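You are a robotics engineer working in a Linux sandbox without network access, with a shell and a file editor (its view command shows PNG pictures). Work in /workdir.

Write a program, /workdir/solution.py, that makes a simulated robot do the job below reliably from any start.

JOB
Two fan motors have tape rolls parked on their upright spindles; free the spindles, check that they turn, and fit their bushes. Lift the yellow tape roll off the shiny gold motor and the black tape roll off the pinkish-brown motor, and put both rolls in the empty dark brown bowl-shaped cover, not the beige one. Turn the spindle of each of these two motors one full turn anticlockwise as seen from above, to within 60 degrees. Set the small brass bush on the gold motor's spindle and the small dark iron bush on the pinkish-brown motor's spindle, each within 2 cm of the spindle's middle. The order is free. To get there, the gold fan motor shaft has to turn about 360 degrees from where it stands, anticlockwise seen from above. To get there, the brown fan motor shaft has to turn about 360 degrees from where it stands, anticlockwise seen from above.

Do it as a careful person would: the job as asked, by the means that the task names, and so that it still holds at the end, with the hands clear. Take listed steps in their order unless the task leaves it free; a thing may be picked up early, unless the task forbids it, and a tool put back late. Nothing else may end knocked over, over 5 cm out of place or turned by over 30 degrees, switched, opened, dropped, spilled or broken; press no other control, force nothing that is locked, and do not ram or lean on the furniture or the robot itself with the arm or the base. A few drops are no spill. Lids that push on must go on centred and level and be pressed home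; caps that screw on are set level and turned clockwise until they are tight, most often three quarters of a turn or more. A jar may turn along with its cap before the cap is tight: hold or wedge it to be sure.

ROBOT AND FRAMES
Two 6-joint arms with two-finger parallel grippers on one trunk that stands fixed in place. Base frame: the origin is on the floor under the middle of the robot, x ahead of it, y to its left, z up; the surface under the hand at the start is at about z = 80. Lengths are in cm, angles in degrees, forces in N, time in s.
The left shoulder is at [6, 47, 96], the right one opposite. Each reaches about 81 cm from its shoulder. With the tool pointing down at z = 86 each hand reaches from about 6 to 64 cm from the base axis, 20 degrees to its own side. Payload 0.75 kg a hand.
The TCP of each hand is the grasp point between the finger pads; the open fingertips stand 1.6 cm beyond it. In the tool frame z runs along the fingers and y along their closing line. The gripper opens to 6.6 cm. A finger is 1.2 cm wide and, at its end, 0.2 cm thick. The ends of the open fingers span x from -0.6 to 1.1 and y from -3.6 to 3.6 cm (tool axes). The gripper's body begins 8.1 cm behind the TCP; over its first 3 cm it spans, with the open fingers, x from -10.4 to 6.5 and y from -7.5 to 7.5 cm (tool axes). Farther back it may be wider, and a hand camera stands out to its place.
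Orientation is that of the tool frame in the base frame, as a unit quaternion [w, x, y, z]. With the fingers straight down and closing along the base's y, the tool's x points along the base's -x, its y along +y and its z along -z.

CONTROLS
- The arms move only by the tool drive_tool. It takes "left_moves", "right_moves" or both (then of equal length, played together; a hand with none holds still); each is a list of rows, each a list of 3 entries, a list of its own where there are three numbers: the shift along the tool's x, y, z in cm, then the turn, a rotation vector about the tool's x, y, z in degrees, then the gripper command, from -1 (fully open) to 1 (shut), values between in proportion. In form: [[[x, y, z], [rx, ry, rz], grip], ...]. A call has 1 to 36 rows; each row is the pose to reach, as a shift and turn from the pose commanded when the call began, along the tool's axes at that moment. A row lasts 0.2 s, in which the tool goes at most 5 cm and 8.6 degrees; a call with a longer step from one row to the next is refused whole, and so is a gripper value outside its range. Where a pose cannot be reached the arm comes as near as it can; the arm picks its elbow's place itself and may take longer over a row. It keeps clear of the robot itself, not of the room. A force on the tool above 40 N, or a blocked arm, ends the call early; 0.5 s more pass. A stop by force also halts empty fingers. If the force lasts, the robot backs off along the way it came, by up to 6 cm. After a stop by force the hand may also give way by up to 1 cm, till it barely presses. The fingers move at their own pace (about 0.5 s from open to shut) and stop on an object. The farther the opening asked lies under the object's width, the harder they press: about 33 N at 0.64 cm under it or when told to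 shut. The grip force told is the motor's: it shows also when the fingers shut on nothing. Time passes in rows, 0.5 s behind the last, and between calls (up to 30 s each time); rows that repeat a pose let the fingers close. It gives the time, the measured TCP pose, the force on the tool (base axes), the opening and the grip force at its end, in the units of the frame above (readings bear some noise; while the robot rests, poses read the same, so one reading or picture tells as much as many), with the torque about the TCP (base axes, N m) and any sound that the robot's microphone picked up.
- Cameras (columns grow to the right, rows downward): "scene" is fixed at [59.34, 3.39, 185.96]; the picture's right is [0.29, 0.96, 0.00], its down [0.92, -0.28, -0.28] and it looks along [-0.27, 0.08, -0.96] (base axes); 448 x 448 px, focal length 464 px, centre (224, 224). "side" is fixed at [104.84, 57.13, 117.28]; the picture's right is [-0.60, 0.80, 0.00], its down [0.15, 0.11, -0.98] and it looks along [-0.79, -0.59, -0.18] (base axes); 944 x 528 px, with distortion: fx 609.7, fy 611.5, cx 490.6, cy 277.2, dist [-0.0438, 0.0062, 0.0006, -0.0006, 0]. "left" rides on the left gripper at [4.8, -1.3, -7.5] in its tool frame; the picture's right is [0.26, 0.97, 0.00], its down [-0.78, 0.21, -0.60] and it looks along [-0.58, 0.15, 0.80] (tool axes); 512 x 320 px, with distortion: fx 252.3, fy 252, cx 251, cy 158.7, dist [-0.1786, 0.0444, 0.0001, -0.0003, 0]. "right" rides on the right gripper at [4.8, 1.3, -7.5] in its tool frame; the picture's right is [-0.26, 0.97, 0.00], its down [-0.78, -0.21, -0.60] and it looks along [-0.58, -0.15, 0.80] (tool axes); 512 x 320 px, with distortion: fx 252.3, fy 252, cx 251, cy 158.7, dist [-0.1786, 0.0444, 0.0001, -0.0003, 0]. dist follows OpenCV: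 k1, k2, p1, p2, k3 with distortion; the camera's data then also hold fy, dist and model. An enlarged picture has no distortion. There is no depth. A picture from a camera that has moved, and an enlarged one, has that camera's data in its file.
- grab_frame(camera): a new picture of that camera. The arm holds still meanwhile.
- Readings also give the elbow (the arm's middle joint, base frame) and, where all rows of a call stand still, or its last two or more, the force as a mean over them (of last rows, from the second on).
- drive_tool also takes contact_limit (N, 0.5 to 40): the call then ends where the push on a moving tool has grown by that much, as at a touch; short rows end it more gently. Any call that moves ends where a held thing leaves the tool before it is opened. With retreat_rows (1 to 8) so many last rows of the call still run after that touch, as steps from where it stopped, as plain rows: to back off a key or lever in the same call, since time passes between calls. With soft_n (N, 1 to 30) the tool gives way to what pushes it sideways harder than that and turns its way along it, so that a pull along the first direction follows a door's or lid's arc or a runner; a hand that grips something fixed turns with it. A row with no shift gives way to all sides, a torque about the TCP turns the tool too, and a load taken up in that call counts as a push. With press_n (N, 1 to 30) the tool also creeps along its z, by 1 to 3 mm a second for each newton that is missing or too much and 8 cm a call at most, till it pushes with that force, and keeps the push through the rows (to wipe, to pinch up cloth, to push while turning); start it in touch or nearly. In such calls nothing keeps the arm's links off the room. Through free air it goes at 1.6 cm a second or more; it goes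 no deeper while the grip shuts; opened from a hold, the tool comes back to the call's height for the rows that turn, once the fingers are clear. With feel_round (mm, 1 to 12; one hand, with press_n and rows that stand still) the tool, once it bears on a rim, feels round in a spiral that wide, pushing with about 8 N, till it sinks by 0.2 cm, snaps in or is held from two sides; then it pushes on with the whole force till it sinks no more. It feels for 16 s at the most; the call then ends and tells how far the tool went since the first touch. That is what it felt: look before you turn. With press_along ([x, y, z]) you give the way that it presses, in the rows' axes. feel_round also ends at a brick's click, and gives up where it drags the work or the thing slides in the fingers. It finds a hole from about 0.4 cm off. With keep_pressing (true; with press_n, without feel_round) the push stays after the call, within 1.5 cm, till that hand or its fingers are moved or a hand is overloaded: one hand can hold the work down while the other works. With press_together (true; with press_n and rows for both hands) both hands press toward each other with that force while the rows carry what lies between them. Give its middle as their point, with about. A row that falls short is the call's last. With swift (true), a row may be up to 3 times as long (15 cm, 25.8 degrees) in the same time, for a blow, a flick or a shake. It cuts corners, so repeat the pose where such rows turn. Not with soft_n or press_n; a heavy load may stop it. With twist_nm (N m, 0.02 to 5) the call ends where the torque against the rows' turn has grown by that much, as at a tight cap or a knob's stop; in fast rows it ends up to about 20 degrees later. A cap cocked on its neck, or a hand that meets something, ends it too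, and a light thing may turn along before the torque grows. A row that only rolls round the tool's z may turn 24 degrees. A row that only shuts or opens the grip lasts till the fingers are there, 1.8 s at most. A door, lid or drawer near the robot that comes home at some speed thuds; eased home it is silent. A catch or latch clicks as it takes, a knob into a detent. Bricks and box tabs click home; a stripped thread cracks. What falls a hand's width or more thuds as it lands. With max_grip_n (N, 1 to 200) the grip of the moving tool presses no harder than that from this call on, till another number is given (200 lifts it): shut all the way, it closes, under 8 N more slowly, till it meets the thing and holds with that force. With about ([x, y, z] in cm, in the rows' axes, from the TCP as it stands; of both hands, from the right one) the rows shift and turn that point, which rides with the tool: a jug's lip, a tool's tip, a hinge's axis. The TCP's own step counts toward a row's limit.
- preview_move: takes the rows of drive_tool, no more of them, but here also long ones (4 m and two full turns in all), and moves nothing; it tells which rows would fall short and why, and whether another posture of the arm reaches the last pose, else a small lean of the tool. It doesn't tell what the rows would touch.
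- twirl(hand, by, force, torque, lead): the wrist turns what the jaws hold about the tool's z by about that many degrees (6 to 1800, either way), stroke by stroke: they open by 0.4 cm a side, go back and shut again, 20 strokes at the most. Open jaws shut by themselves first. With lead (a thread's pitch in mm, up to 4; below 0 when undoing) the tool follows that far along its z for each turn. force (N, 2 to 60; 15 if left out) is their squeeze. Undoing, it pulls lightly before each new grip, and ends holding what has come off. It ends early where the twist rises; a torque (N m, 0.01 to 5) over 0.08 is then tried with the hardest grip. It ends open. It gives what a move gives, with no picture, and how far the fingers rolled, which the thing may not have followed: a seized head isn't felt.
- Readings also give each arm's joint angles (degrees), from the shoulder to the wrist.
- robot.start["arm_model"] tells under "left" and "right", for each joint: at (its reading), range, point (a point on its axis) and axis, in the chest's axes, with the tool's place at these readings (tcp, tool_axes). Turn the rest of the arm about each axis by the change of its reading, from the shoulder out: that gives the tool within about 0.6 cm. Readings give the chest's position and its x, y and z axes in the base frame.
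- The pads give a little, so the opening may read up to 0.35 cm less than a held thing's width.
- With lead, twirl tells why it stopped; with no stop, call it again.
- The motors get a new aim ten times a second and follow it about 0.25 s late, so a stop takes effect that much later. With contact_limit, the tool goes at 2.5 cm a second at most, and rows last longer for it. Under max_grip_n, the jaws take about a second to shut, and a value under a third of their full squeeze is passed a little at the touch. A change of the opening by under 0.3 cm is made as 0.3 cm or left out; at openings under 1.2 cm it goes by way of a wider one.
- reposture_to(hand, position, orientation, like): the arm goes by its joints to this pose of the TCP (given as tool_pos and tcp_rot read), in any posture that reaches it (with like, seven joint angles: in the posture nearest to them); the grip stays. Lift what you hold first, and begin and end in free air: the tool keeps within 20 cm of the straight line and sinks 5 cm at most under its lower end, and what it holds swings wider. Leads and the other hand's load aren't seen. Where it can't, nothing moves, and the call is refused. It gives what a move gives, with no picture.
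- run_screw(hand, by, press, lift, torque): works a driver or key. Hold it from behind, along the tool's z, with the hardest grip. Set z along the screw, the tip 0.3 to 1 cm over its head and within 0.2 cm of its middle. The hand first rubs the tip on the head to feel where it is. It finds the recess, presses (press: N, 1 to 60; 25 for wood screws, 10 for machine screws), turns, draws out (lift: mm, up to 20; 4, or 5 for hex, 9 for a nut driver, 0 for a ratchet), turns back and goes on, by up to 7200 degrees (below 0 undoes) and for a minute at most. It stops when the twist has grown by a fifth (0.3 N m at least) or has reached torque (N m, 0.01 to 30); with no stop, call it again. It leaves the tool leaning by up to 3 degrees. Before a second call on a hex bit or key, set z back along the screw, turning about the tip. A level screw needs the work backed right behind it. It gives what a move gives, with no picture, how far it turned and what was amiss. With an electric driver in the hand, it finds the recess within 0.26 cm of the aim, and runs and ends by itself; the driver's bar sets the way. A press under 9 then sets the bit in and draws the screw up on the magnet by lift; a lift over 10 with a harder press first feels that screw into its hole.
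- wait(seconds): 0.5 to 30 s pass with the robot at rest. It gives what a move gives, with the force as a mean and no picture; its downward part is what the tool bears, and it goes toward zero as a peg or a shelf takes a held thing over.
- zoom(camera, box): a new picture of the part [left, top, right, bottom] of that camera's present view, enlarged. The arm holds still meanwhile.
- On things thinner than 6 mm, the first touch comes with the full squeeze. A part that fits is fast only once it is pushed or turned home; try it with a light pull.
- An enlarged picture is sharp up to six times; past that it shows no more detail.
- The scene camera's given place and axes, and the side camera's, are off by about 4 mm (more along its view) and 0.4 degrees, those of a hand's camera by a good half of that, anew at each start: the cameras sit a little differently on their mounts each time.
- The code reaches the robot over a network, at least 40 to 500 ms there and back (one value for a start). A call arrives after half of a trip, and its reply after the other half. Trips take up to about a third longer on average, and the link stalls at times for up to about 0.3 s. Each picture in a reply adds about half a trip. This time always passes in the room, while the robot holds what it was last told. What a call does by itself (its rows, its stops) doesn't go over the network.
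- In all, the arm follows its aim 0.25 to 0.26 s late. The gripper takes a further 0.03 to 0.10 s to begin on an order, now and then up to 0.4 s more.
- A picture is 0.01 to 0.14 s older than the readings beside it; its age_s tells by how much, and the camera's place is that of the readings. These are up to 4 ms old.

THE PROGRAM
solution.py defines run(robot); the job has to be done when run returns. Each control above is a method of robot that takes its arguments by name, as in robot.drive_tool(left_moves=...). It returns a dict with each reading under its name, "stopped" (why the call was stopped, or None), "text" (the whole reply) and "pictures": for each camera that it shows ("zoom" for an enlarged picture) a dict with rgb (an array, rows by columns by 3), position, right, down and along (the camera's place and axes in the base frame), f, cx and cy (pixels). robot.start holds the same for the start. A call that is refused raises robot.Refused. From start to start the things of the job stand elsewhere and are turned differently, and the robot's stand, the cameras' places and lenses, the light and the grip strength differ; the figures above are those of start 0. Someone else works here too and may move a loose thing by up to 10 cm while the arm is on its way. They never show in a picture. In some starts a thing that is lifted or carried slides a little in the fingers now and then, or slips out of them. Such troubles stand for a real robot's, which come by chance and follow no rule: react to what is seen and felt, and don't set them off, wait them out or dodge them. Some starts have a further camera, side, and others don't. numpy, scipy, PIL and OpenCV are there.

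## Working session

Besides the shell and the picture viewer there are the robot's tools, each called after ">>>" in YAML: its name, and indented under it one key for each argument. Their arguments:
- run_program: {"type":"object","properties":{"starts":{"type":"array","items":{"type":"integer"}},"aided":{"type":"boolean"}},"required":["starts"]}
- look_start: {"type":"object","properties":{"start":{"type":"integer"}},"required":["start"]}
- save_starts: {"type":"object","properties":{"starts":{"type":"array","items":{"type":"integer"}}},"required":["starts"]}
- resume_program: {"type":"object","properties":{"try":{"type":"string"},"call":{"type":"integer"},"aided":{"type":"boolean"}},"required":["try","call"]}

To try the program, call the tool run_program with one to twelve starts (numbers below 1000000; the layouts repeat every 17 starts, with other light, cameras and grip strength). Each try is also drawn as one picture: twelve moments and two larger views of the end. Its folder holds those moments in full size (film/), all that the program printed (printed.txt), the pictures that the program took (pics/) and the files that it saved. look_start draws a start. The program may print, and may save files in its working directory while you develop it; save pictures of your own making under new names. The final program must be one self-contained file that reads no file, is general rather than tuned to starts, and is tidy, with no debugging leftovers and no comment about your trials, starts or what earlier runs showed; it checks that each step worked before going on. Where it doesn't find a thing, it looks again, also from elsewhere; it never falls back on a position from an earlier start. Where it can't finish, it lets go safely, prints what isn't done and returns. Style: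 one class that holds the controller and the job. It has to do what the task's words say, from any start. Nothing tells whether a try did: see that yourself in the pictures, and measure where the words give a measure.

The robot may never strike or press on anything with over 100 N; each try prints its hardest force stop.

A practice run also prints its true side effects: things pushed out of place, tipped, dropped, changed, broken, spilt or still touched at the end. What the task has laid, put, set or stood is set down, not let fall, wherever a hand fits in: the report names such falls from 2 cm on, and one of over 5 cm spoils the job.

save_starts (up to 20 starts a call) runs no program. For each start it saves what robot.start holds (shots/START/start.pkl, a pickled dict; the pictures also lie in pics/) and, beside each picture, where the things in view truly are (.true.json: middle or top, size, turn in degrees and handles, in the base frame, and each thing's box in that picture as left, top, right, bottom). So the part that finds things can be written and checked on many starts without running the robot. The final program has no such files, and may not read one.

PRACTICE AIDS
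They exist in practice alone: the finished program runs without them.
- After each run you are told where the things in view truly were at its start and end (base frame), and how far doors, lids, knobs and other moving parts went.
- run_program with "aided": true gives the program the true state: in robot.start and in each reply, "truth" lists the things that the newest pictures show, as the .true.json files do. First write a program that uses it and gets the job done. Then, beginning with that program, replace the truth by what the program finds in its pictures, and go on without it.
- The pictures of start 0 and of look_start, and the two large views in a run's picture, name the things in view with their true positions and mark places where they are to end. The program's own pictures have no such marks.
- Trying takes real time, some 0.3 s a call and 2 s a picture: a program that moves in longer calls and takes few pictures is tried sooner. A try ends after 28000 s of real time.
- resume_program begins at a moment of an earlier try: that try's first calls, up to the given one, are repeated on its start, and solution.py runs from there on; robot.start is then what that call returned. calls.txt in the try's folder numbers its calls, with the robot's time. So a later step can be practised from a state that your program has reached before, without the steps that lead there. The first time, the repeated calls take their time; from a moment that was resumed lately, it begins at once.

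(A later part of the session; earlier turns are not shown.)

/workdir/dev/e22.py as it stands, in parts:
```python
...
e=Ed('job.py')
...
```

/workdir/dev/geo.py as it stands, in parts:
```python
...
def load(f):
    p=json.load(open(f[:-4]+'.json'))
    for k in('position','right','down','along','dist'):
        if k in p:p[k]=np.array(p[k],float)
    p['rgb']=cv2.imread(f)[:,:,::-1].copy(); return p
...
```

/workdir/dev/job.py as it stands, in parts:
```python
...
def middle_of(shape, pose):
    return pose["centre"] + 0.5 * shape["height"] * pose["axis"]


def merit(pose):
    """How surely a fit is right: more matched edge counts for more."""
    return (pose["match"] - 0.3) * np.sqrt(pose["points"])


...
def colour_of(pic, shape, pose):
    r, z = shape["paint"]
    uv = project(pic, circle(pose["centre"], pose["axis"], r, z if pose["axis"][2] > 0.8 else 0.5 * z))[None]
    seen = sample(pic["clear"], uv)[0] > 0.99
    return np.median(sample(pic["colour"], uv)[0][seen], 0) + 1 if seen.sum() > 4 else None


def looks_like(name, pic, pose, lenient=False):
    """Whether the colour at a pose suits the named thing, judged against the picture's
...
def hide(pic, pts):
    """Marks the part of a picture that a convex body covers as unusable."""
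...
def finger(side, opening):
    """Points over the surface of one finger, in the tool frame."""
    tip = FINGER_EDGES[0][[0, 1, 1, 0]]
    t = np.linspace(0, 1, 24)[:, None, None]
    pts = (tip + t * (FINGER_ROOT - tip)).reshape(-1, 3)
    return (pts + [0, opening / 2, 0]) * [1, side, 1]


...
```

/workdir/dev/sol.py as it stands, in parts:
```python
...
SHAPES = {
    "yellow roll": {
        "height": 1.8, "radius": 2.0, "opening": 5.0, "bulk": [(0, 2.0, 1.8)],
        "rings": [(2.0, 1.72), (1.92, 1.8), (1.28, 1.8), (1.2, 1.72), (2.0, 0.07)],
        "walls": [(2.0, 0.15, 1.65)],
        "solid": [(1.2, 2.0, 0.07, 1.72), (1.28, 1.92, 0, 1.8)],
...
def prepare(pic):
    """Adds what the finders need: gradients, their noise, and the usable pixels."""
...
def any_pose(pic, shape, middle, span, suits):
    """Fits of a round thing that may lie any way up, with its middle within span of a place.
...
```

>>> run_program:
  starts: [54,55,56,57,58,59]
  aided: true

```text
start 54: the program ran to its end; ended at 432 s after 349 calls; force stops 0; side effects: bush tipped; bush was dropped, not set down; picture: runs/027_start54/film.png
truly, at the start (base frame, cm): yellow tape roll middle [53.5, 30.2, 87.3], turned -90.0 degrees; cover top [30.8, 6.0, 80.4], turned 5.0 degrees; insulating tape roll middle [48.0, -12.0, 89.3], turned -90.0 degrees; gold fan motor shaft middle [53.5, 30.2, 87.9], turned to 0.0 degrees (shut 0.0, open 360.0); brown fan motor shaft middle [48.0, -12.0, 89.5], turned to 0.0 degrees (shut 0.0, open 360.0); brass shaft bush middle [36.4, 17.2, 80.7], turned 91.0 degrees; gold fan motor middle [53.5, 30.2, 83.3], turned -70.0 degrees; iron shaft bush middle [22.8, -13.5, 80.7], turned 2.0 degrees; brown fan motor middle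 [48.0, -12.0, 84.2], turned -90.0 degrees; scorched motor cover middle [30.8, 6.0, 82.2], turned 5.0 degrees; yellow screwdriver middle [33.5, 27.3, 81.2], turned 85.0 degrees; teal nose pliers middle [35.0, 36.5, 80.8], turned -5.0 degrees; teal nose pliers handle middle [33.3, 38.8, 81.6], turned to 1.0 degrees (shut 0.0, open 34.0); red nose pliers middle [35.5, 39.5, 80.5], turned -15.0 degrees; red nose pliers handle middle [34.6, 41.9, 80.5], turned to 2.0 degrees (shut 0.0, open 34.0); slate fan motor shaft middle [51.8, 50.5, 92.0], turned to 0.0 degrees (shut 0.0, open 360.0)
truly, at the end (base frame, cm): yellow tape roll middle [29.8, 3.3, 82.0], turned 180.0 degrees; cover top [30.7, 6.0, 80.4], turned 5.0 degrees; insulating tape roll middle [31.7, 8.0, 82.3], turned -66.0 degrees; gold fan motor shaft middle [53.5, 30.2, 87.9], turned to -2.8 degrees (shut 0.0, open 360.0); brown fan motor shaft middle [48.0, -12.0, 89.5], turned to 0.0 degrees (shut 0.0, open 360.0); brass shaft bush middle [53.5, 30.2, 87.1], turned 119.0 degrees; gold fan motor middle [53.5, 30.2, 83.3], turned -70.0 degrees; iron shaft bush middle [44.0, -26.9, 81.3], turned -46.0 degrees; brown fan motor middle [48.0, -12.0, 84.2], turned -90.0 degrees; water bottle middle [34.7, 64.7, 94.9], turned -30.0 degrees; pink combination pliers middle [32.8, 50.6, 80.7], turned -19.0 degrees; pink combination pliers handle middle [31.7, 53.9, 80.7], turned to 5.0 degrees (shut 0.0, open 34.0); slate fan motor shaft middle [51.8, 50.5, 92.0], turned to 0.0 degrees (shut 0.0, open 360.0); teal nose pliers handle middle [33.3, 38.8, 81.6], turned to 1.0 degrees (shut 0.0, open 34.0); red nose pliers handle middle [34.6, 41.9, 80.5], turned to 2.0 degrees (shut 0.0, open 34.0); red nose pliers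 middle [35.5, 39.5, 80.5], turned -15.0 degrees
truly, parts that move: gold fan motor shaft turns from 0 (shut) to 360 (open) degrees: 0 at the start, -2.8 to 0 on the way, -2.8 at the end; brown fan motor shaft turns from 0 (shut) to 360 (open) degrees: 0 at the start, 0 to 0 on the way, 0 at the end; teal nose pliers handle turns from 0 (shut) to 34 (open) degrees: 1 at the start, 1 to 1 on the way, 1 at the end; red nose pliers handle turns from 0 (shut) to 34 (open) degrees: 2 at the start, 2 to 2 on the way, 2 at the end; slate fan motor shaft turns from 0 (shut) to 360 (open) degrees: 0 at the start, 0 to 0 on the way, 0 at the end; pink combination pliers handle turns from 0 (shut) to 34 (open) degrees: 5 at the start, 5 to 5 on the way, 5 at the end; tool drawer slides from 0 (shut) to 300 (open) mm: 0 at the start, 0 to 0 on the way, 0 at the end
Not done: fitting the iron bush.

start 55: the program ran to its end; ended at 384 s after 301 calls; force stops 0; side effects: none; picture: runs/027_start55/film.png
truly, at the start (base frame, cm): yellow tape roll middle [53.5, 30.2, 87.3], turned -90.0 degrees; cover top [37.0, 9.0, 80.4], turned -90.0 degrees; insulating tape roll middle [48.0, -12.0, 89.3], turned -90.0 degrees; gold fan motor shaft middle [53.5, 30.2, 87.9], turned to 0.0 degrees (shut 0.0, open 360.0); brown fan motor shaft middle [48.0, -12.0, 89.5], turned to 0.0 degrees (shut 0.0, open 360.0); brass shaft bush middle [23.2, 9.7, 80.7], turned -156.0 degrees; gold fan motor middle [53.5, 30.2, 83.3], turned -70.0 degrees; iron shaft bush middle [29.1, -1.9, 80.7], turned -67.0 degrees; brown fan motor middle [48.0, -12.0, 84.2], turned -90.0 degrees; bottle cap middle [34.7, 64.7, 109.3], turned -30.0 degrees; water bottle middle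 [34.7, 64.7, 94.9], turned -30.0 degrees; worn ball bearing middle [31.0, 73.5, 80.5], turned 0.0 degrees; worn ball bearing middle [30.0, 80.5, 80.5], turned 30.0 degrees; scorched motor cover middle [37.0, 9.0, 82.2], turned -90.0 degrees; worn ball bearing middle [35.0, 76.5, 80.5], turned -60.0 degrees; pink combination pliers handle middle [31.7, 53.9, 80.7], turned to 5.0 degrees (shut 0.0, open 34.0)
truly, at the end (base frame, cm): yellow tape roll middle [35.4, 6.4, 82.0], turned -180.0 degrees; cover top [37.0, 9.0, 80.4], turned -90.0 degrees; insulating tape roll middle [37.8, 11.0, 82.4], turned -71.0 degrees; gold fan motor shaft middle [53.5, 30.2, 87.9], turned to 1.5 degrees (shut 0.0, open 360.0); brown fan motor shaft middle [48.0, -12.0, 89.5], turned to 6.4 degrees (shut 0.0, open 360.0); brass shaft bush middle [53.5, 30.2, 87.1], turned -129.0 degrees; gold fan motor middle [53.5, 30.2, 83.3], turned -70.0 degrees; iron shaft bush middle [48.0, -12.0, 89.1], turned 33.0 degrees; brown fan motor middle [48.0, -12.0, 84.2], turned -90.0 degrees; bottle cap middle [34.7, 64.7, 109.3], turned -30.0 degrees; water bottle middle [34.7, 64.7, 94.9], turned -30.0 degrees; pink combination pliers middle [32.8, 50.6, 80.7], turned -19.0 degrees; pink combination pliers handle middle [31.7, 53.9, 80.7], turned to 5.0 degrees (shut 0.0, open 34.0); slate fan motor shaft middle [51.8, 50.5, 92.0], turned to 0.0 degrees (shut 0.0, open 360.0); teal nose pliers handle middle [33.3, 38.8, 81.6], turned to 1.0 degrees (shut 0.0, open 34.0); red nose pliers handle middle [34.6, 41.9, 80.5], turned to 2.0 degrees (shut 0.0, open 34.0)
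truly, parts that move: gold fan motor shaft turns from 0 (shut) to 360 (open) degrees: 0 at the start, 0 to 1.5 on the way, 1.5 at the end; brown fan motor shaft turns from 0 (shut) to 360 (open) degrees: 0 at the start, 0 to 6.4 on the way, 6.4 at the end; pink combination pliers handle turns from 0 (shut) to 34 (open) degrees: 5 at the start, 5 to 5 on the way, 5 at the end; slate fan motor shaft turns from 0 (shut) to 360 (open) degrees: 0 at the start, 0 to 0 on the way, 0 at the end; teal nose pliers handle turns from 0 (shut) to 34 (open) degrees: 1 at the start, 1 to 1 on the way, 1 at the end; red nose pliers handle turns from 0 (shut) to 34 (open) degrees: 2 at the start, 2 to 2 on the way, 2 at the end; capacitor drawer slides from 0 (shut) to 300 (open) mm: 0 at the start, 0 to 0 on the way, 0 at the end

start 56: the program ran to its end; ended at 416 s after 337 calls; force stops 0; side effects: none; picture: runs/027_start56/film.png
truly, at the start (base frame, cm): yellow tape roll middle [53.5, 30.2, 87.3], turned -90.0 degrees; cover top [37.0, 9.0, 80.4], turned -90.0 degrees; insulating tape roll middle [48.0, -12.0, 89.3], turned -90.0 degrees; gold fan motor shaft middle [53.5, 30.2, 87.9], turned to 0.0 degrees (shut 0.0, open 360.0); brown fan motor shaft middle [48.0, -12.0, 89.5], turned to 0.0 degrees (shut 0.0, open 360.0); brass shaft bush middle [24.5, 15.5, 80.7], turned 130.0 degrees; gold fan motor middle [53.5, 30.2, 83.3], turned -70.0 degrees; iron shaft bush middle [28.0, -11.7, 80.7], turned -66.0 degrees; brown fan motor middle [48.0, -12.0, 84.2], turned -90.0 degrees; bottle cap middle [34.7, 64.7, 109.3], turned -30.0 degrees; water bottle middle [34.7, 64.7, 94.9], turned -30.0 degrees; worn ball bearing middle [31.0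, 73.5, 80.5], turned 0.0 degrees; worn ball bearing middle [30.0, 80.5, 80.5], turned 30.0 degrees; worn ball bearing middle [35.0, 76.5, 80.5], turned -60.0 degrees; scorched motor cover middle [37.0, 9.0, 82.2], turned -90.0 degrees; pink combination pliers handle middle [31.7, 53.9, 80.7], turned to 5.0 degrees (shut 0.0, open 34.0)
truly, at the end (base frame, cm): yellow tape roll middle [36.8, 6.8, 82.0], turned 2.0 degrees; cover top [38.3, 9.5, 80.4], turned -87.0 degrees; insulating tape roll middle [39.5, 11.3, 82.3], turned -70.0 degrees; gold fan motor shaft middle [53.5, 30.2, 87.9], turned to 0.4 degrees (shut 0.0, open 360.0); brown fan motor shaft middle [48.0, -12.0, 89.5], turned to 1.9 degrees (shut 0.0, open 360.0); brass shaft bush middle [53.5, 30.2, 87.1], turned -170.0 degrees; gold fan motor middle [53.5, 30.2, 83.3], turned -70.0 degrees; iron shaft bush middle [48.0, -12.0, 89.1], turned 149.0 degrees; brown fan motor middle [48.0, -12.0, 84.2], turned -90.0 degrees; bottle cap middle [34.7, 64.7, 109.3], turned -30.0 degrees; water bottle middle [34.7, 64.7, 94.9], turned -30.0 degrees; pink combination pliers middle [32.8, 50.6, 80.7], turned -19.0 degrees; pink combination pliers handle middle [31.7, 53.9, 80.7], turned to 5.0 degrees (shut 0.0, open 34.0); slate fan motor shaft middle [51.8, 50.5, 92.0], turned to 0.0 degrees (shut 0.0, open 360.0); teal nose pliers handle middle [33.3, 38.8, 81.6], turned to 1.0 degrees (shut 0.0, open 34.0); red nose pliers handle middle [34.6, 41.9, 80.5], turned to 2.0 degrees (shut 0.0, open 34.0)
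truly, parts that move: gold fan motor shaft turns from 0 (shut) to 360 (open) degrees: 0 at the start, 0 to 0.4 on the way, 0.4 at the end; brown fan motor shaft turns from 0 (shut) to 360 (open) degrees: 0 at the start, 0 to 1.9 on the way, 1.9 at the end; pink combination pliers handle turns from 0 (shut) to 34 (open) degrees: 5 at the start, 5 to 5 on the way, 5 at the end; slate fan motor shaft turns from 0 (shut) to 360 (open) degrees: 0 at the start, 0 to 0 on the way, 0 at the end; teal nose pliers handle turns from 0 (shut) to 34 (open) degrees: 1 at the start, 1 to 1 on the way, 1 at the end; red nose pliers handle turns from 0 (shut) to 34 (open) degrees: 2 at the start, 2 to 2 on the way, 2 at the end; tool drawer slides from 0 (shut) to 300 (open) mm: 0 at the start, 0 to 0 on the way, 0 at the end; capacitor drawer slides from 0 (shut) to 300 (open) mm: 0 at the start, 0 to 0 on the way, 0 at the end

start 57: the program ran to its end; ended at 619 s after 637 calls; force stops 0; side effects: bush tipped; bush on the floor; bush was dropped, not set down; picture: runs/027_start57/film.png
truly, at the start (base frame, cm): yellow tape roll middle [53.5, 30.2, 87.3], turned -90.0 degrees; cover top [37.0, 9.0, 80.4], turned -90.0 degrees; insulating tape roll middle [48.0, -12.0, 89.3], turned -90.0 degrees; gold fan motor shaft middle [53.5, 30.2, 87.9], turned to 0.0 degrees (shut 0.0, open 360.0); brown fan motor shaft middle [48.0, -12.0, 89.5], turned to 0.0 degrees (shut 0.0, open 360.0); brass shaft bush middle [22.8, 14.1, 80.7], turned -48.0 degrees; gold fan motor middle [53.5, 30.2, 83.3], turned -70.0 degrees; iron shaft bush middle [30.6, -2.2, 80.7], turned 176.0 degrees; brown fan motor middle [48.0, -12.0, 84.2], turned -90.0 degrees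; scorched motor cover middle [37.0, 9.0, 82.2], turned -90.0 degrees; yellow screwdriver middle [33.5, 27.3, 81.2], turned 85.0 degrees; teal nose pliers middle [35.0, 36.5, 80.8], turned -5.0 degrees; teal nose pliers handle middle [33.3, 38.8, 81.6], turned to 1.0 degrees (shut 0.0, open 34.0); red nose pliers middle [35.5, 39.5, 80.5], turned -15.0 degrees; red nose pliers handle middle [34.6, 41.9, 80.5], turned to 2.0 degrees (shut 0.0, open 34.0); threading wire middle [59.3, 17.9, 80.5], turned -90.0 degrees
truly, at the end (base frame, cm): yellow tape roll middle [35.5, 6.5, 82.0], turned -178.0 degrees; cover top [36.9, 9.1, 80.4], turned -86.0 degrees; insulating tape roll middle [38.4, 10.7, 82.4], turned 75.0 degrees; gold fan motor shaft middle [53.6, 30.2, 87.9], turned to 3.2 degrees (shut 0.0, open 360.0); brown fan motor shaft middle [48.0, -12.0, 89.5], turned to -0.0 degrees (shut 0.0, open 360.0); brass shaft bush middle [53.6, 30.2, 87.1], turned -39.0 degrees; gold fan motor middle [53.6, 30.2, 83.3], turned -70.0 degrees; iron shaft bush middle [14.7, -63.5, 0.7], turned -61.0 degrees; brown fan motor middle [48.0, -12.0, 84.2], turned -90.0 degrees; water bottle middle [34.7, 64.7, 94.9], turned -30.0 degrees; pink combination pliers middle [32.8, 50.6, 80.7], turned -19.0 degrees; pink combination pliers handle middle [31.7, 53.9, 80.7], turned to 5.0 degrees (shut 0.0, open 34.0); slate fan motor shaft middle [51.8, 50.5, 92.0], turned to 0.0 degrees (shut 0.0, open 360.0); teal nose pliers handle middle [33.3, 38.8, 81.6], turned to 1.0 degrees (shut 0.0, open 34.0); red nose pliers handle middle [34.6, 41.9, 80.5], turned to 2.0 degrees (shut 0.0, open 34.0); red nose pliers middle [35.5, 39.5, 80.5], turned -15.0 degrees
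truly, parts that move: gold fan motor shaft turns from 0 (shut) to 360 (open) degrees: 0 at the start, 0 to 3.2 on the way, 3.2 at the end; brown fan motor shaft turns from 0 (shut) to 360 (open) degrees: 0 at the start, 0 to 0 on the way, -0 at the end; teal nose pliers handle turns from 0 (shut) to 34 (open) degrees: 1 at the start, 1 to 1 on the way, 1 at the end; red nose pliers handle turns from 0 (shut) to 34 (open) degrees: 2 at the start, 2 to 2 on the way, 2 at the end; pink combination pliers handle turns from 0 (shut) to 34 (open) degrees: 5 at the start, 5 to 5 on the way, 5 at the end; slate fan motor shaft turns from 0 (shut) to 360 (open) degrees: 0 at the start, 0 to 0 on the way, 0 at the end; capacitor drawer slides from 0 (shut) to 300 (open) mm: 0 at the start, 0 to 0 on the way, 0 at the end; tool drawer slides from 0 (shut) to 300 (open) mm: 0 at the start, 0 to 0 on the way, 0 at the end
Not done: fitting the iron bush.

start 58: the program ran to its end; ended at 658 s after 474 calls; force stops 0; side effects: none; picture: runs/027_start58/film.png
truly, at the start (base frame, cm): yellow tape roll middle [53.5, 30.2, 87.3], turned -90.0 degrees; cover top [34.9, 6.1, 80.4], turned 88.0 degrees; insulating tape roll middle [48.0, -12.0, 89.3], turned -90.0 degrees; gold fan motor shaft middle [53.5, 30.2, 87.9], turned to 0.0 degrees (shut 0.0, open 360.0); brown fan motor shaft middle [48.0, -12.0, 89.5], turned to 0.0 degrees (shut 0.0, open 360.0); brass shaft bush middle [23.5, 19.2, 80.7], turned 110.0 degrees; gold fan motor middle [53.5, 30.2, 83.3], turned -70.0 degrees; iron shaft bush middle [28.3, -9.6, 80.7], turned -117.0 degrees; brown fan motor middle [48.0, -12.0, 84.2], turned -90.0 degrees; yellow screwdriver middle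 [33.5, 27.3, 81.2], turned 85.0 degrees; scorched motor cover middle [34.9, 6.1, 82.2], turned 88.0 degrees; teal nose pliers middle [35.0, 36.5, 80.8], turned -5.0 degrees; teal nose pliers handle middle [33.3, 38.8, 81.6], turned to 1.0 degrees (shut 0.0, open 34.0); red nose pliers middle [35.5, 39.5, 80.5], turned -15.0 degrees; red nose pliers handle middle [34.6, 41.9, 80.5], turned to 2.0 degrees (shut 0.0, open 34.0); threading wire middle [59.3, 17.9, 80.5], turned -90.0 degrees
truly, at the end (base frame, cm): yellow tape roll middle [43.9, 18.1, 80.9], turned -147.0 degrees; cover top [34.9, 6.1, 80.4], turned 88.0 degrees; insulating tape roll middle [35.7, 8.0, 82.3], turned 21.0 degrees; gold fan motor shaft middle [53.6, 30.2, 87.9], turned to -0.9 degrees (shut 0.0, open 360.0); brown fan motor shaft middle [48.0, -12.0, 89.5], turned to -12.9 degrees (shut 0.0, open 360.0); brass shaft bush middle [53.6, 30.2, 87.1], turned 138.0 degrees; gold fan motor middle [53.6, 30.2, 83.3], turned -70.0 degrees; iron shaft bush middle [48.0, -12.0, 89.1], turned -161.0 degrees; brown fan motor middle [48.0, -12.0, 84.2], turned -90.0 degrees; water bottle middle [34.7, 64.7, 94.9], turned -30.0 degrees; pink combination pliers middle [32.8, 50.6, 80.7], turned -19.0 degrees; pink combination pliers handle middle [31.7, 53.9, 80.7], turned to 5.0 degrees (shut 0.0, open 34.0); slate fan motor shaft middle [51.8, 50.5, 92.0], turned to 0.0 degrees (shut 0.0, open 360.0); teal nose pliers handle middle [33.3, 38.8, 81.6], turned to 1.0 degrees (shut 0.0, open 34.0); red nose pliers handle middle [34.6, 41.9, 80.5], turned to 2.0 degrees (shut 0.0, open 34.0); red nose pliers middle [35.5, 39.5, 80.5], turned -15.0 degrees
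truly, parts that move: gold fan motor shaft turns from 0 (shut) to 360 (open) degrees: 0 at the start, -0.9 to 0 on the way, -0.9 at the end; brown fan motor shaft turns from 0 (shut) to 360 (open) degrees: 0 at the start, -12.9 to 0 on the way, -12.9 at the end; teal nose pliers handle turns from 0 (shut) to 34 (open) degrees: 1 at the start, 1 to 1 on the way, 1 at the end; red nose pliers handle turns from 0 (shut) to 34 (open) degrees: 2 at the start, 2 to 2 on the way, 2 at the end; pink combination pliers handle turns from 0 (shut) to 34 (open) degrees: 5 at the start, 5 to 5 on the way, 5 at the end; slate fan motor shaft turns from 0 (shut) to 360 (open) degrees: 0 at the start, 0 to 0 on the way, 0 at the end; capacitor drawer slides from 0 (shut) to 300 (open) mm: 0 at the start, 0 to 0 on the way, 0 at the end
Not done: putting the yellow roll in the cover.

start 59: the program ran to its end; ended at 760 s after 570 calls; force stops 0; side effects: none; picture: runs/027_start59/film.png
truly, at the start (base frame, cm): yellow tape roll middle [53.5, 30.2, 87.3], turned -90.0 degrees; cover top [35.4, 7.7, 80.4], turned -21.0 degrees; insulating tape roll middle [48.0, -12.0, 89.3], turned -90.0 degrees; gold fan motor shaft middle [53.5, 30.2, 87.9], turned to 0.0 degrees (shut 0.0, open 360.0); brown fan motor shaft middle [48.0, -12.0, 89.5], turned to 0.0 degrees (shut 0.0, open 360.0); brass shaft bush middle [37.7, 21.3, 80.7], turned 164.0 degrees; gold fan motor middle [53.5, 30.2, 83.3], turned -70.0 degrees; iron shaft bush middle [23.7, -19.1, 80.7], turned 160.0 degrees; brown fan motor middle [48.0, -12.0, 84.2], turned -90.0 degrees; scorched motor cover middle [35.4, 7.7, 82.2], turned -21.0 degrees; yellow screwdriver middle [33.5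, 27.3, 81.2], turned 85.0 degrees; teal nose pliers middle [35.0, 36.5, 80.8], turned -5.0 degrees; teal nose pliers handle middle [33.3, 38.8, 81.6], turned to 1.0 degrees (shut 0.0, open 34.0); red nose pliers middle [35.5, 39.5, 80.5], turned -15.0 degrees; red nose pliers handle middle [34.6, 41.9, 80.5], turned to 2.0 degrees (shut 0.0, open 34.0); threading wire middle [59.3, 17.9, 80.5], turned -90.0 degrees
truly, at the end (base frame, cm): yellow tape roll middle [34.1, 5.3, 82.0], turned 170.0 degrees; cover top [35.4, 7.7, 80.4], turned -21.0 degrees; insulating tape roll middle [8.1, 21.0, 5.5], turned -83.0 degrees; gold fan motor shaft middle [53.5, 30.2, 87.9], turned to 7.4 degrees (shut 0.0, open 360.0); brown fan motor shaft middle [48.0, -12.0, 89.5], turned to -0.0 degrees (shut 0.0, open 360.0); brass shaft bush middle [53.6, 30.2, 87.1], turned 120.0 degrees; gold fan motor middle [53.5, 30.2, 83.3], turned -70.0 degrees; iron shaft bush middle [48.0, -12.0, 89.1], turned 155.0 degrees; brown fan motor middle [48.0, -12.0, 84.2], turned -90.0 degrees; water bottle middle [34.7, 64.7, 94.9], turned -30.0 degrees; pink combination pliers middle [32.8, 50.6, 80.7], turned -19.0 degrees; pink combination pliers handle middle [31.7, 53.9, 80.7], turned to 5.0 degrees (shut 0.0, open 34.0); slate fan motor shaft middle [51.8, 50.5, 92.0], turned to -0.0 degrees (shut 0.0, open 360.0); teal nose pliers handle middle [33.3, 38.8, 81.6], turned to 0.3 degrees (shut 0.0, open 34.0); red nose pliers handle middle [34.6, 41.7, 80.5], turned to 0.6 degrees (shut 0.0, open 34.0); red nose pliers middle [35.5, 39.5, 80.5], turned -15.0 degrees
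truly, parts that move: gold fan motor shaft turns from 0 (shut) to 360 (open) degrees: 0 at the start, 0 to 7.5 on the way, 7.4 at the end; brown fan motor shaft turns from 0 (shut) to 360 (open) degrees: 0 at the start, -0.1 to 0 on the way, -0 at the end; teal nose pliers handle turns from 0 (shut) to 34 (open) degrees: 1 at the start, 0.3 to 1 on the way, 0.3 at the end; red nose pliers handle turns from 0 (shut) to 34 (open) degrees: 2 at the start, 0.6 to 2 on the way, 0.6 at the end; pink combination pliers handle turns from 0 (shut) to 34 (open) degrees: 5 at the start, 5 to 5 on the way, 5 at the end; slate fan motor shaft turns from 0 (shut) to 360 (open) degrees: 0 at the start, 0 to 0 on the way, -0 at the end; tool drawer slides from 0 (shut) to 300 (open) mm: 0 at the start, 0 to 0 on the way, 0 at the end
Not done: putting the black roll in the cover.
```

```bash
cd /workdir; for s in 54 57 58 59; do echo "=== $s"; sed -n '/DROP/,$p' runs/027_start$s/notes.txt | grep  "DROP\|TROUBLE\|recognise\|changes\|set down\|grip " | cut -c1-130 | uniq | awk 'NR<=60' ; done
```

```text
=== 54
[35 29s] DROP yellow roll 4 18
[38 35s] TROUBLE the yellow roll slipped out of the fingers
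[50 54s] changes [38.30 18.90 80.00] [52.70 30.30 86.40]
[51 54s] recognise yellow roll [38.79 18.90 81.55] [-0.01 -0.01 -1.00] 0.91 116 [236 218 130] 79.00
[52 54s] grip left [0.50 30.00 0.00]
[55 61s] recognise yellow roll [39.67 19.04 80.82] [0.02 -0.00 1.00] 0.66 233 [252 236 146] 91.00
[56 61s] recognise yellow roll [39.67 19.03 80.81] [0.01 -0.00 1.00] 0.78 233 [248 229 136] 91.00
[56 61s] grip left [0.75 45.00 0.00]
[78 90s] recognise yellow roll [29.60 4.00 81.94] [-0.19 -0.41 0.89] 0.73 224 [190 177 73.54] 68.00
[90 108s] grip left [0.52 -30.00 0.00]
[94 113s] grip left [0.57 -30.00 0.00]
[104 125s] DROP brass bush 3 11
[107 130s] TROUBLE the brass bush slipped out of the fingers
[119 148s] changes [35.00 16.80 80.00]
[124 148s] grip left [0.00 0.00 0.00]
[127 156s] recognise brass bush [38.21 18.48 80.25] [0.01 -0.00 1.00] 0.60 303 [210 179 123] 77.00
[128 156s] recognise brass bush [38.07 18.45 80.63] [0.01 -0.00 1.00] 0.82 300 [191 163 113] 77.00
[128 156s] grip left [0.00 0.00 0.00]
[176 213s] DROP black roll 0 3
[179 216s] TROUBLE the black roll slipped out of the fingers
[191 234s] changes [27.50 1.20 80.60] [47.00 -11.40 88.40]
[192 234s] recognise black roll [28.27 1.52 85.30] [0.14 0.43 0.89] 0.75 261 [55.28 51.66 54.64] 80.00
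[193 234s] grip right [1.60 0.00 24.00]
[195 240s] recognise black roll [29.18 2.20 84.88] [0.18 0.41 0.89] 0.64 260 [58.83 53.44 56.35] 96.00
[196 240s] recognise black roll [29.19 2.18 84.91] [0.18 0.42 0.89] 0.73 260 [58.46 52.80 56.29] 96.00
[196 240s] grip right [2.08 0.00 24.00]
[217 264s] recognise black roll [31.42 8.18 82.19] [0.08 0.07 0.99] 0.63 259 [65.38 62.77 63.60] 73.00
[229 280s] grip right [1.27 -60.00 4.00]
[233 284s] grip right [1.27 -60.00 4.00]
[252 306s] DROP iron bush 1 2
[255 310s] TROUBLE the iron bush slipped out of the fingers
[269 329s] changes [43.10 -26.40 80.00] [22.40 -13.80 80.00]
[270 329s] recognise iron bush [43.35 -27.28 80.89] [-0.94 -0.26 -0.22] 0.74 136 [60.76 52.18 44.67] 80.00
[271 329s] grip right [12.31 -12.17 18.00]
[274 334s] TROUBLE the iron bush is not where it was looked for
[286 351s] changes [43.10 -26.40 80.00] [22.40 -13.80 80.00]
[287 351s] recognise iron bush [43.35 -27.26 80.93] [-0.94 -0.26 -0.22] 0.74 135 [61.00 52.39 44.81] 80.00
[288 351s] grip right [12.49 -12.32 18.00]
[291 357s] TROUBLE the iron bush is not where it was looked for
[303 374s] changes [22.40 -13.80 80.00] [43.10 -26.40 80.00]
[305 374s] recognise iron bush [43.36 -27.16 81.12] [-0.94 -0.26 -0.22] 0.73 135 [59.41 52.81 43.64] 80.00
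[305 374s] grip right [13.04 -12.48 24.00]
[308 380s] TROUBLE the iron bush is not where it was looked for
[320 396s] changes [43.10 -26.40 80.00] [22.40 -13.80 80.00]
[321 396s] recognise iron bush [43.35 -27.25 80.95] [-0.94 -0.26 -0.22] 0.74 135 [61.86 53.41 46.10] 80.00
[322 396s] grip right [13.49 -12.34 12.00]
[325 402s] TROUBLE the iron bush is not where it was looked for
[337 418s] changes [43.10 -26.40 80.00] [22.40 -13.80 80.00]
[338 418s] recognise iron bush [43.36 -27.20 81.04] [-0.94 -0.26 -0.22] 0.74 135 [61.18 51.43 44.31] 80.00
[339 418s] grip right [14.94 -12.38 12.00]
[339 418s] grip left [266 -102 -30.00]
[342 424s] recognise iron bush [45.52 -26.61 77.09] [-0.52 -0.09 0.85] 0.30 329 [79.43 57.99 48.67] 86.00
[343 424s] TROUBLE the iron bush is not where it was looked for
=== 57
[41 28s] DROP yellow roll 0 19
[44 34s] TROUBLE the yellow roll slipped out of the fingers
[76 75s] recognise yellow roll [35.50 6.68 81.91] [-0.22 -0.35 0.91] 0.74 230 [206 186 81.94] 77.00
[88 94s] grip left [0.75 45.00 0.00]
[92 99s] grip left [0.75 45.00 0.00]
[101 110s] DROP brass bush 0 2
[104 113s] TROUBLE the brass bush slipped out of the fingers
[118 133s] changes [22.70 13.80 80.00]
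[119 133s] recognise brass bush [22.56 13.56 79.32] [0.01 0.02 1.00] 0.60 331 [154 135 96.03] 84.00
[119 133s] grip left [4.72 45.00 0.00]
[122 140s] recognise brass bush [23.18 13.88 80.08] [0.03 -0.02 1.00] 0.64 300 [170 146 108] 84.00
[123 140s] recognise brass bush [23.12 13.91 80.35] [0.01 -0.01 1.00] 0.81 301 [167 144 107] 84.00
[123 140s] grip left [0.75 45.00 0.00]
[175 198s] DROP black roll 4 9
[178 203s] TROUBLE the black roll slipped out of the fingers
[188 217s] changes [47.60 -12.00 88.40] [40.40 -0.90 80.00]
[190 217s] recognise black roll [40.85 -2.40 81.85] [-0.98 0.19 0.00] 0.58 159 [52.21 49.38 50.39] 84.00
[190 217s] grip right [18.38 -62.30 42.00]
[190 217s] grip left [18.06 43.10 42.00]
[193 223s] recognise black roll [40.86 -2.05 82.87] [0.99 -0.16 0.02] 0.65 85 [48.98 46.83 49.14] 76.00
[194 223s] recognise black roll [40.92 -1.85 82.53] [-0.99 0.15 0.00] 0.65 166 [47.93 46.48 48.69] 76.00
[194 223s] grip right [17.82 -60.01 42.00]
[201 236s] TROUBLE the right hand stays 0.9 cm short
[208 248s] grip right [19.75 -62.30 42.00]
[208 248s] grip left [18.39 43.10 42.00]
[211 251s] recognise black roll [40.98 -1.81 82.70] [-0.99 0.14 0.00] 0.65 185 [48.96 44.29 45.90] 81.00
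[212 251s] recognise black roll [41.01 -1.82 82.73] [-0.99 0.14 0.00] 0.73 184 [55.54 49.82 51.63] 81.00
[212 251s] grip right [18.26 -59.50 36.00]
[223 268s] set down black roll 6.93 [26.96 -12.40 80.00] 0.00 -30 -53.16
[229 279s] grip right [2.67 -30.00 30.00]
[231 281s] recognise black roll [27.15 -12.00 80.70] [-0.00 0.02 1.00] 0.73 255 [69.22 69.27 71.92] 81.00
[232 281s] recognise black roll [27.13 -12.02 80.74] [0.01 0.01 1.00] 0.83 255 [65.99 66.52 69.49] 81.00
[232 281s] grip right [2.80 -30.00 32.00]
[254 306s] recognise black roll [38.16 10.92 82.08] [0.01 0.06 1.00] 0.66 260 [81.24 77.73 73.80] 93.00
[266 322s] grip right [0.27 0.00 4.00]
[270 326s] grip right [0.27 0.00 4.00]
[290 346s] DROP iron bush 0 2
[293 349s] TROUBLE the iron bush slipped out of the fingers
[307 368s] changes [30.20 -1.80 80.00]
[366 410s] TROUBLE the iron bush is not where it was looked for
[374 420s] changes [30.20 -1.80 80.00]
[435 463s] TROUBLE the iron bush is not where it was looked for
[443 473s] changes [30.20 -1.80 80.00]
[501 515s] TROUBLE the iron bush is not where it was looked for
[509 525s] changes [30.20 -1.80 80.00]
[568 567s] TROUBLE the iron bush is not where it was looked for
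[576 577s] changes [30.20 -1.80 80.00]
[635 618s] TROUBLE the iron bush is not where it was looked for
=== 58
[35 34s] DROP yellow roll 11 19
[38 41s] TROUBLE the yellow roll slipped out of the fingers
[50 63s] changes [44.00 17.40 80.00] [53.90 30.00 86.40] [67.70 20.10 80.00]
[83 115s] TROUBLE the yellow roll is not where it was looked for
[90 124s] changes [44.00 17.40 80.00] [53.90 30.00 86.40] [67.70 20.10 80.00]
[123 176s] TROUBLE the yellow roll is not where it was looked for
[129 185s] changes [44.00 17.40 80.00] [53.90 30.00 86.40] [67.70 20.10 80.00]
[162 235s] TROUBLE the yellow roll is not where it was looked for
[168 244s] changes [44.00 17.40 80.00] [53.90 30.00 86.40] [67.70 20.10 80.00]
[201 296s] TROUBLE the yellow roll is not where it was looked for
[207 305s] changes [44.00 17.40 80.00] [53.90 30.00 86.40] [67.70 20.10 80.00]
[240 356s] TROUBLE the yellow roll is not where it was looked for
[249 366s] grip left [0.00 0.00 0.00]
[253 371s] grip left [0.00 0.00 0.00]
[263 384s] DROP brass bush 4 9
[266 389s] TROUBLE the brass bush slipped out of the fingers
[280 411s] changes [23.90 19.20 80.00] [32.30 21.60 80.00]
[282 411s] recognise brass bush [32.14 21.91 80.40] [-0.01 0.01 1.00] 0.70 309 [202 174 122] 83.00
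[282 411s] grip left [0.00 0.00 0.00]
[285 418s] recognise brass bush [31.69 22.06 80.48] [0.04 -0.01 1.00] 0.60 303 [198 174 119] 75.00
[286 418s] recognise brass bush [31.65 22.04 80.61] [0.00 -0.01 1.00] 0.82 305 [199 174 120] 75.00
[286 418s] grip left [0.00 0.00 0.00]
[336 482s] DROP black roll 1 3
[339 486s] TROUBLE the black roll slipped out of the fingers
[351 504s] changes [48.80 -12.00 88.40] [34.10 4.20 80.60] [62.00 -26.70 80.00]
[353 504s] recognise black roll [34.64 5.68 82.22] [0.03 0.02 1.00] 0.70 261 [77.54 72.32 74.58] 83.00
[354 504s] grip right [6.99 0.00 22.00]
[357 512s] recognise black roll [34.00 5.49 82.91] [0.01 0.02 1.00] 0.72 258 [92.67 83.00 79.52] 93.00
[358 512s] recognise black roll [34.00 5.50 82.87] [0.01 0.01 1.00] 0.80 257 [81.05 72.66 71.29] 93.00
[358 512s] grip right [4.82 0.00 22.00]
[384 542s] recognise black roll [35.72 7.55 82.93] [0.03 0.12 0.99] 0.68 259 [69.58 63.25 64.98] 73.00
[396 559s] grip right [0.13 0.00 2.00]
[400 564s] grip right [0.13 0.00 2.00]
[419 584s] DROP iron bush 5 17
[422 591s] TROUBLE the iron bush slipped out of the fingers
[436 611s] changes [37.70 -23.70 80.00] [29.90 -9.90 80.00]
[437 611s] recognise iron bush [37.36 -23.56 81.12] [-0.01 -0.00 1.00] 0.71 310 [80.64 72.45 62.31] 83.00
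[438 611s] grip right [0.27 0.00 4.00]
[441 618s] recognise iron bush [36.37 -23.30 80.79] [0.01 0.01 1.00] 0.65 313 [94.03 85.98 73.95] 86.00
[442 618s] recognise iron bush [36.36 -23.31 80.82] [0.01 0.01 1.00] 0.81 315 [85.37 78.22 66.63] 86.00
[442 618s] grip right [0.27 0.00 4.00]
=== 59
[34 40s] DROP yellow roll 2 3
[37 44s] TROUBLE the yellow roll slipped out of the fingers
[69 92s] recognise yellow roll [34.17 5.03 82.19] [-0.23 -0.38 0.90] 0.75 226 [192 176 76.21] 68.00
[81 114s] grip left [0.00 0.00 0.00]
[85 120s] grip left [0.00 0.00 0.00]
[98 138s] DROP brass bush 2 4
[101 143s] TROUBLE the brass bush slipped out of the fingers
[115 166s] changes [38.00 20.70 80.00] [36.50 43.50 80.00]
[117 166s] recognise brass bush [36.57 43.61 80.56] [-0.01 0.01 1.00] 0.69 298 [159 134 97.67] 95.00
[117 166s] grip left [0.00 0.00 0.00]
[120 174s] recognise brass bush [36.98 43.91 80.48] [0.00 -0.00 1.00] 0.64 305 [136 114 80.38] 89.00
[121 174s] recognise brass bush [36.92 43.87 80.68] [0.00 0.01 1.00] 0.80 303 [133 112 78.48] 89.00
[121 174s] grip left [0.00 0.00 0.00]
[164 239s] DROP black roll 2 8
[167 244s] TROUBLE the black roll slipped out of the fingers
[177 261s] changes [48.20 -12.30 88.40]
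[227 319s] TROUBLE the black roll is not where it was looked for
[233 328s] changes [48.20 -12.30 88.40] [61.10 -27.00 80.00]
[292 400s] TROUBLE the black roll is not where it was looked for
[298 408s] changes [48.20 -12.30 88.40]
[351 468s] TROUBLE the black roll is not where it was looked for
[357 477s] changes [48.20 -12.30 88.40]
[407 535s] TROUBLE the black roll is not where it was looked for
[413 544s] changes [48.20 -12.30 88.40] [61.40 -27.00 80.00]
[475 618s] TROUBLE the black roll is not where it was looked for
[484 629s] grip right [0.52 -15.00 4.00]
[488 633s] grip right [0.52 -15.00 4.00]
[498 648s] DROP iron bush 0 7
[501 653s] TROUBLE the iron bush slipped out of the fingers
[513 672s] changes [24.20 -19.50 80.00]
[514 672s] recognise iron bush [23.92 -19.51 80.65] [0.01 0.01 1.00] 0.63 310 [96.08 88.97 75.45] 95.00
[514 672s] grip right [0.27 0.00 4.00]
[517 679s] recognise iron bush [23.92 -18.64 80.60] [0.01 0.03 1.00] 0.55 301 [102 93.32 78.55] 97.00
[518 679s] recognise iron bush [23.90 -18.70 80.89] [0.01 0.01 1.00] 0.73 303 [104 94.33 79.73] 97.00
[518 679s] grip right [0.27 0.00 4.00]
[522 687s] TROUBLE the iron bush is not where it was looked for
[535 708s] changes [23.90 -19.80 80.00] [29.60 -23.40 80.00]
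[537 708s] recognise iron bush [28.86 -23.06 80.85] [-0.01 0.00 1.00] 0.66 305 [95.15 87.65 75.20] 95.00
[537 708s] grip right [0.44 0.00 4.00]
[540 715s] recognise iron bush [28.67 -22.47 80.57] [0.00 0.04 1.00] 0.54 302 [111 101 85.08] 97.00
[541 715s] recognise iron bush [28.57 -22.50 80.90] [0.01 0.01 1.00] 0.74 302 [110 100.00 85.01] 97.00
[541 715s] grip right [0.63 0.00 4.00]
```

```bash
cd /workdir; sed -n '/DROP/,$p' runs/027_start58/notes.txt | head -24 | cut -c1-160; python3 - <<'E'
import pickle
for r,a,b in (('027_start58',48,84),('027_start54',269,276)):
    L=pickle.load(open(f'/workdir/runs/{r}/log.pkl','rb'))
    print([(e['n'],e['camera']) for e in L if e['kind']=='pic' and a<=e['n']<=b])
E
python3 dev/fv.py /tmp/v.png 3 420 027_start58:51,60,61 027_start54:274,291,343
```

```text
[35 34s] DROP yellow roll 11 19
[38 41s] TROUBLE the yellow roll slipped out of the fingers
[46 58s] calibrate left [-0.11 0.25 0.02] 0.82
[47 58s] spot gold motor [53.52 30.23 86.24] [0.06 0.08] 0.59 0.93 [251 234 202] 91.00
[50 63s] changes [44.00 17.40 80.00] [53.90 30.00 86.40] [67.70 20.10 80.00]
[83 115s] TROUBLE the yellow roll is not where it was looked for
[86 119s] calibrate left [-0.12 0.25 0.02] 0.82
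[87 119s] spot gold motor [53.51 30.21 86.26] [-0.03 0.11] 0.58 0.93 [227 212 183] 82.00
[90 124s] changes [44.00 17.40 80.00] [53.90 30.00 86.40] [67.70 20.10 80.00]
[123 176s] TROUBLE the yellow roll is not where it was looked for
[125 179s] calibrate left [-0.12 0.26 0.02] 0.83
[126 179s] spot gold motor [53.51 30.24 86.25] [-0.10 -0.05] 0.59 0.92 [229 213 184] 82.00
[129 185s] changes [44.00 17.40 80.00] [53.90 30.00 86.40] [67.70 20.10 80.00]
[162 235s] TROUBLE the yellow roll is not where it was looked for
[164 239s] calibrate left [-0.12 0.26 0.02] 0.82
[165 239s] spot gold motor [53.50 30.22 86.22] [0.02 0.03] 0.60 0.93 [214 201 172] 75.00
[168 244s] changes [44.00 17.40 80.00] [53.90 30.00 86.40] [67.70 20.10 80.00]
[201 296s] TROUBLE the yellow roll is not where it was looked for
[203 300s] calibrate left [-0.11 0.26 0.01] 0.81
[204 300s] spot gold motor [53.51 30.22 86.25] [0.05 0.01] 0.59 0.91 [214 199 170] 75.00
[207 305s] changes [44.00 17.40 80.00] [53.90 30.00 86.40] [67.70 20.10 80.00]
[240 356s] TROUBLE the yellow roll is not where it was looked for
[244 360s] calibrate left [-0.12 0.26 0.03] 0.83
[245 360s] spot gold motor [53.49 30.19 86.24] [0.12 0.00] 0.57 0.94 [215 201 173] 75.00
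[(50, 'scene'), (51, 'scene'), (52, 'scene'), (53, 'scene'), (54, 'scene'), (55, 'scene'), (56, 'scene'), (59, 'left'), (65, 'left'), (69, 'right'), (73, 'left'), (77, 'right'), (81, 'left')]
[(269, 'scene'), (270, 'scene'), (271, 'scene'), (274, 'right')]
```

View /tmp/v.png

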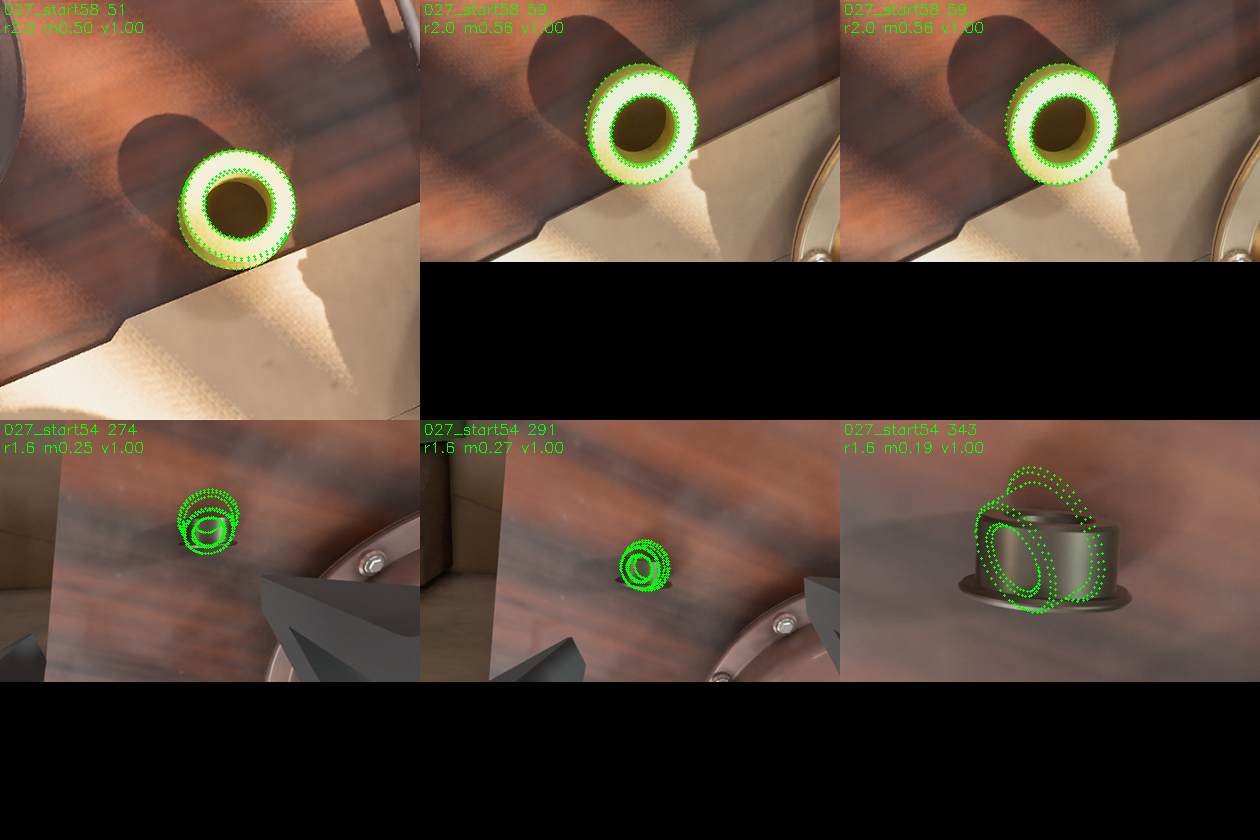

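```bash
cd /workdir; cat > /tmp/c.py <<'E'
import pickle,sys,numpy as np
sys.path.insert(0,'/workdir/dev'); import sol
np.set_printoptions(precision=2,suppress=True)
def getpic(r,n):
    L=pickle.load(open(f'/workdir/runs/{r}/log.pkl','rb'))
    e=[e for e in L if e['kind']=='pic' and e['n']==n][0]; p=sol.prepare(e['pic']); p['grey']=e['pic']['grey']
    if e['camera'] in('left','right'):
        pos,rot=p['tool']
        for s in(-1,1): sol.hide(p,pos+sol.finger(s,e['opening'])@rot.T)
    return p
if __name__=='__main__':
  for r,n,name,place,span in (('027_start58',51,'yellow roll',[44,17.4,80],2),('027_start58',59,'yellow roll',[44,17.4,80],2.5),
     ('027_start54',274,'iron bush',[43.35,-27.28,80.2],4),('027_start54',291,'iron bush',[43.35,-27.28,80.2],4),('027_start54',308,'iron bush',[43.35,-27.28,80.2],4),('027_start54',325,'iron bush',[43.35,-27.28,80.2],4),('027_start54',342,'iron bush',[43.35,-27.28,80.2],4)):
    p=getpic(r,n); sh=sol.SHAPES[name]
    ps=sol.any_pose(p,sh,np.array(place)+0.6*sh['height']*sol.UP,span,lambda q:True)
    for q in sorted(ps,key=lambda q:-sol.merit(q))[:2]:
        print(r,n,sol.middle_of(sh,q),q['axis'],round(q['match'],2),q['points'],sol.colour_of(p,sh,q),p['grey'],sol.looks_like(name,p,q,True))
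E
python3 /tmp/c.py
```

```text
027_start58 51 [44.42 18.02 81.4 ] [-0.02  0.01  1.  ] 0.58 236 [244.28 239.99 214.12] 83.0 False
027_start58 51 [44.42 18.02 81.39] [-0.02  0.    1.  ] 0.58 236 [244.27 239.99 214.15] 83.0 False
027_start58 59 [43.75 18.23 80.86] [0.02 0.02 1.  ] 0.57 233 [235.25 237.17 210.81] 91.0 False
027_start58 59 [43.75 18.23 80.86] [0.03 0.02 1.  ] 0.57 233 [235.22 237.16 210.79] 91.0 False
027_start54 274 [ 43.81 -26.73  82.45] [ 0.05 -0.04 -1.  ] 0.23 182 [94.52 68.69 59.04] 86.0 True
027_start54 274 [ 44.15 -26.67  80.9 ] [ 0.31 -0.03  0.95] 0.24 294 [78.1  65.28 56.88] 86.0 True
027_start54 291 [ 45.18 -27.07  77.47] [-0.05 -0.24  0.97] 0.27 301 [83.41 61.13 51.42] 86.0 True
027_start54 291 [ 43.73 -26.99  80.7 ] [0.48 0.18 0.86] 0.25 292 [74.15 64.57 54.39] 86.0 True
027_start54 308 [ 45.78 -26.75  77.32] [-0.41 -0.33  0.85] 0.28 303 [69.38 52.55 42.98] 86.0 True
027_start54 308 [ 42.94 -26.69  82.81] [ 0.49 -0.07  0.87] 0.28 293 [68.86 58.05 49.11] 86.0 True
027_start54 325 [ 43.62 -27.68  84.77] [ 0.27 -0.64 -0.72] 0.25 224 [86.83 65.98 54.52] 86.0 True
027_start54 325 [ 44.2  -27.2   82.15] [ 0.26  0.12 -0.96] 0.24 207 [88.7  63.72 55.62] 86.0 True
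027_start54 342 [ 43.64 -27.02  81.1 ] [0.44 0.15 0.89] 0.27 296 [70.36 60.88 50.94] 86.0 True
027_start54 342 [ 45.58 -26.94  77.71] [-0.18 -0.23  0.96] 0.25 308 [83.4  72.42 66.84] 86.0 True
```

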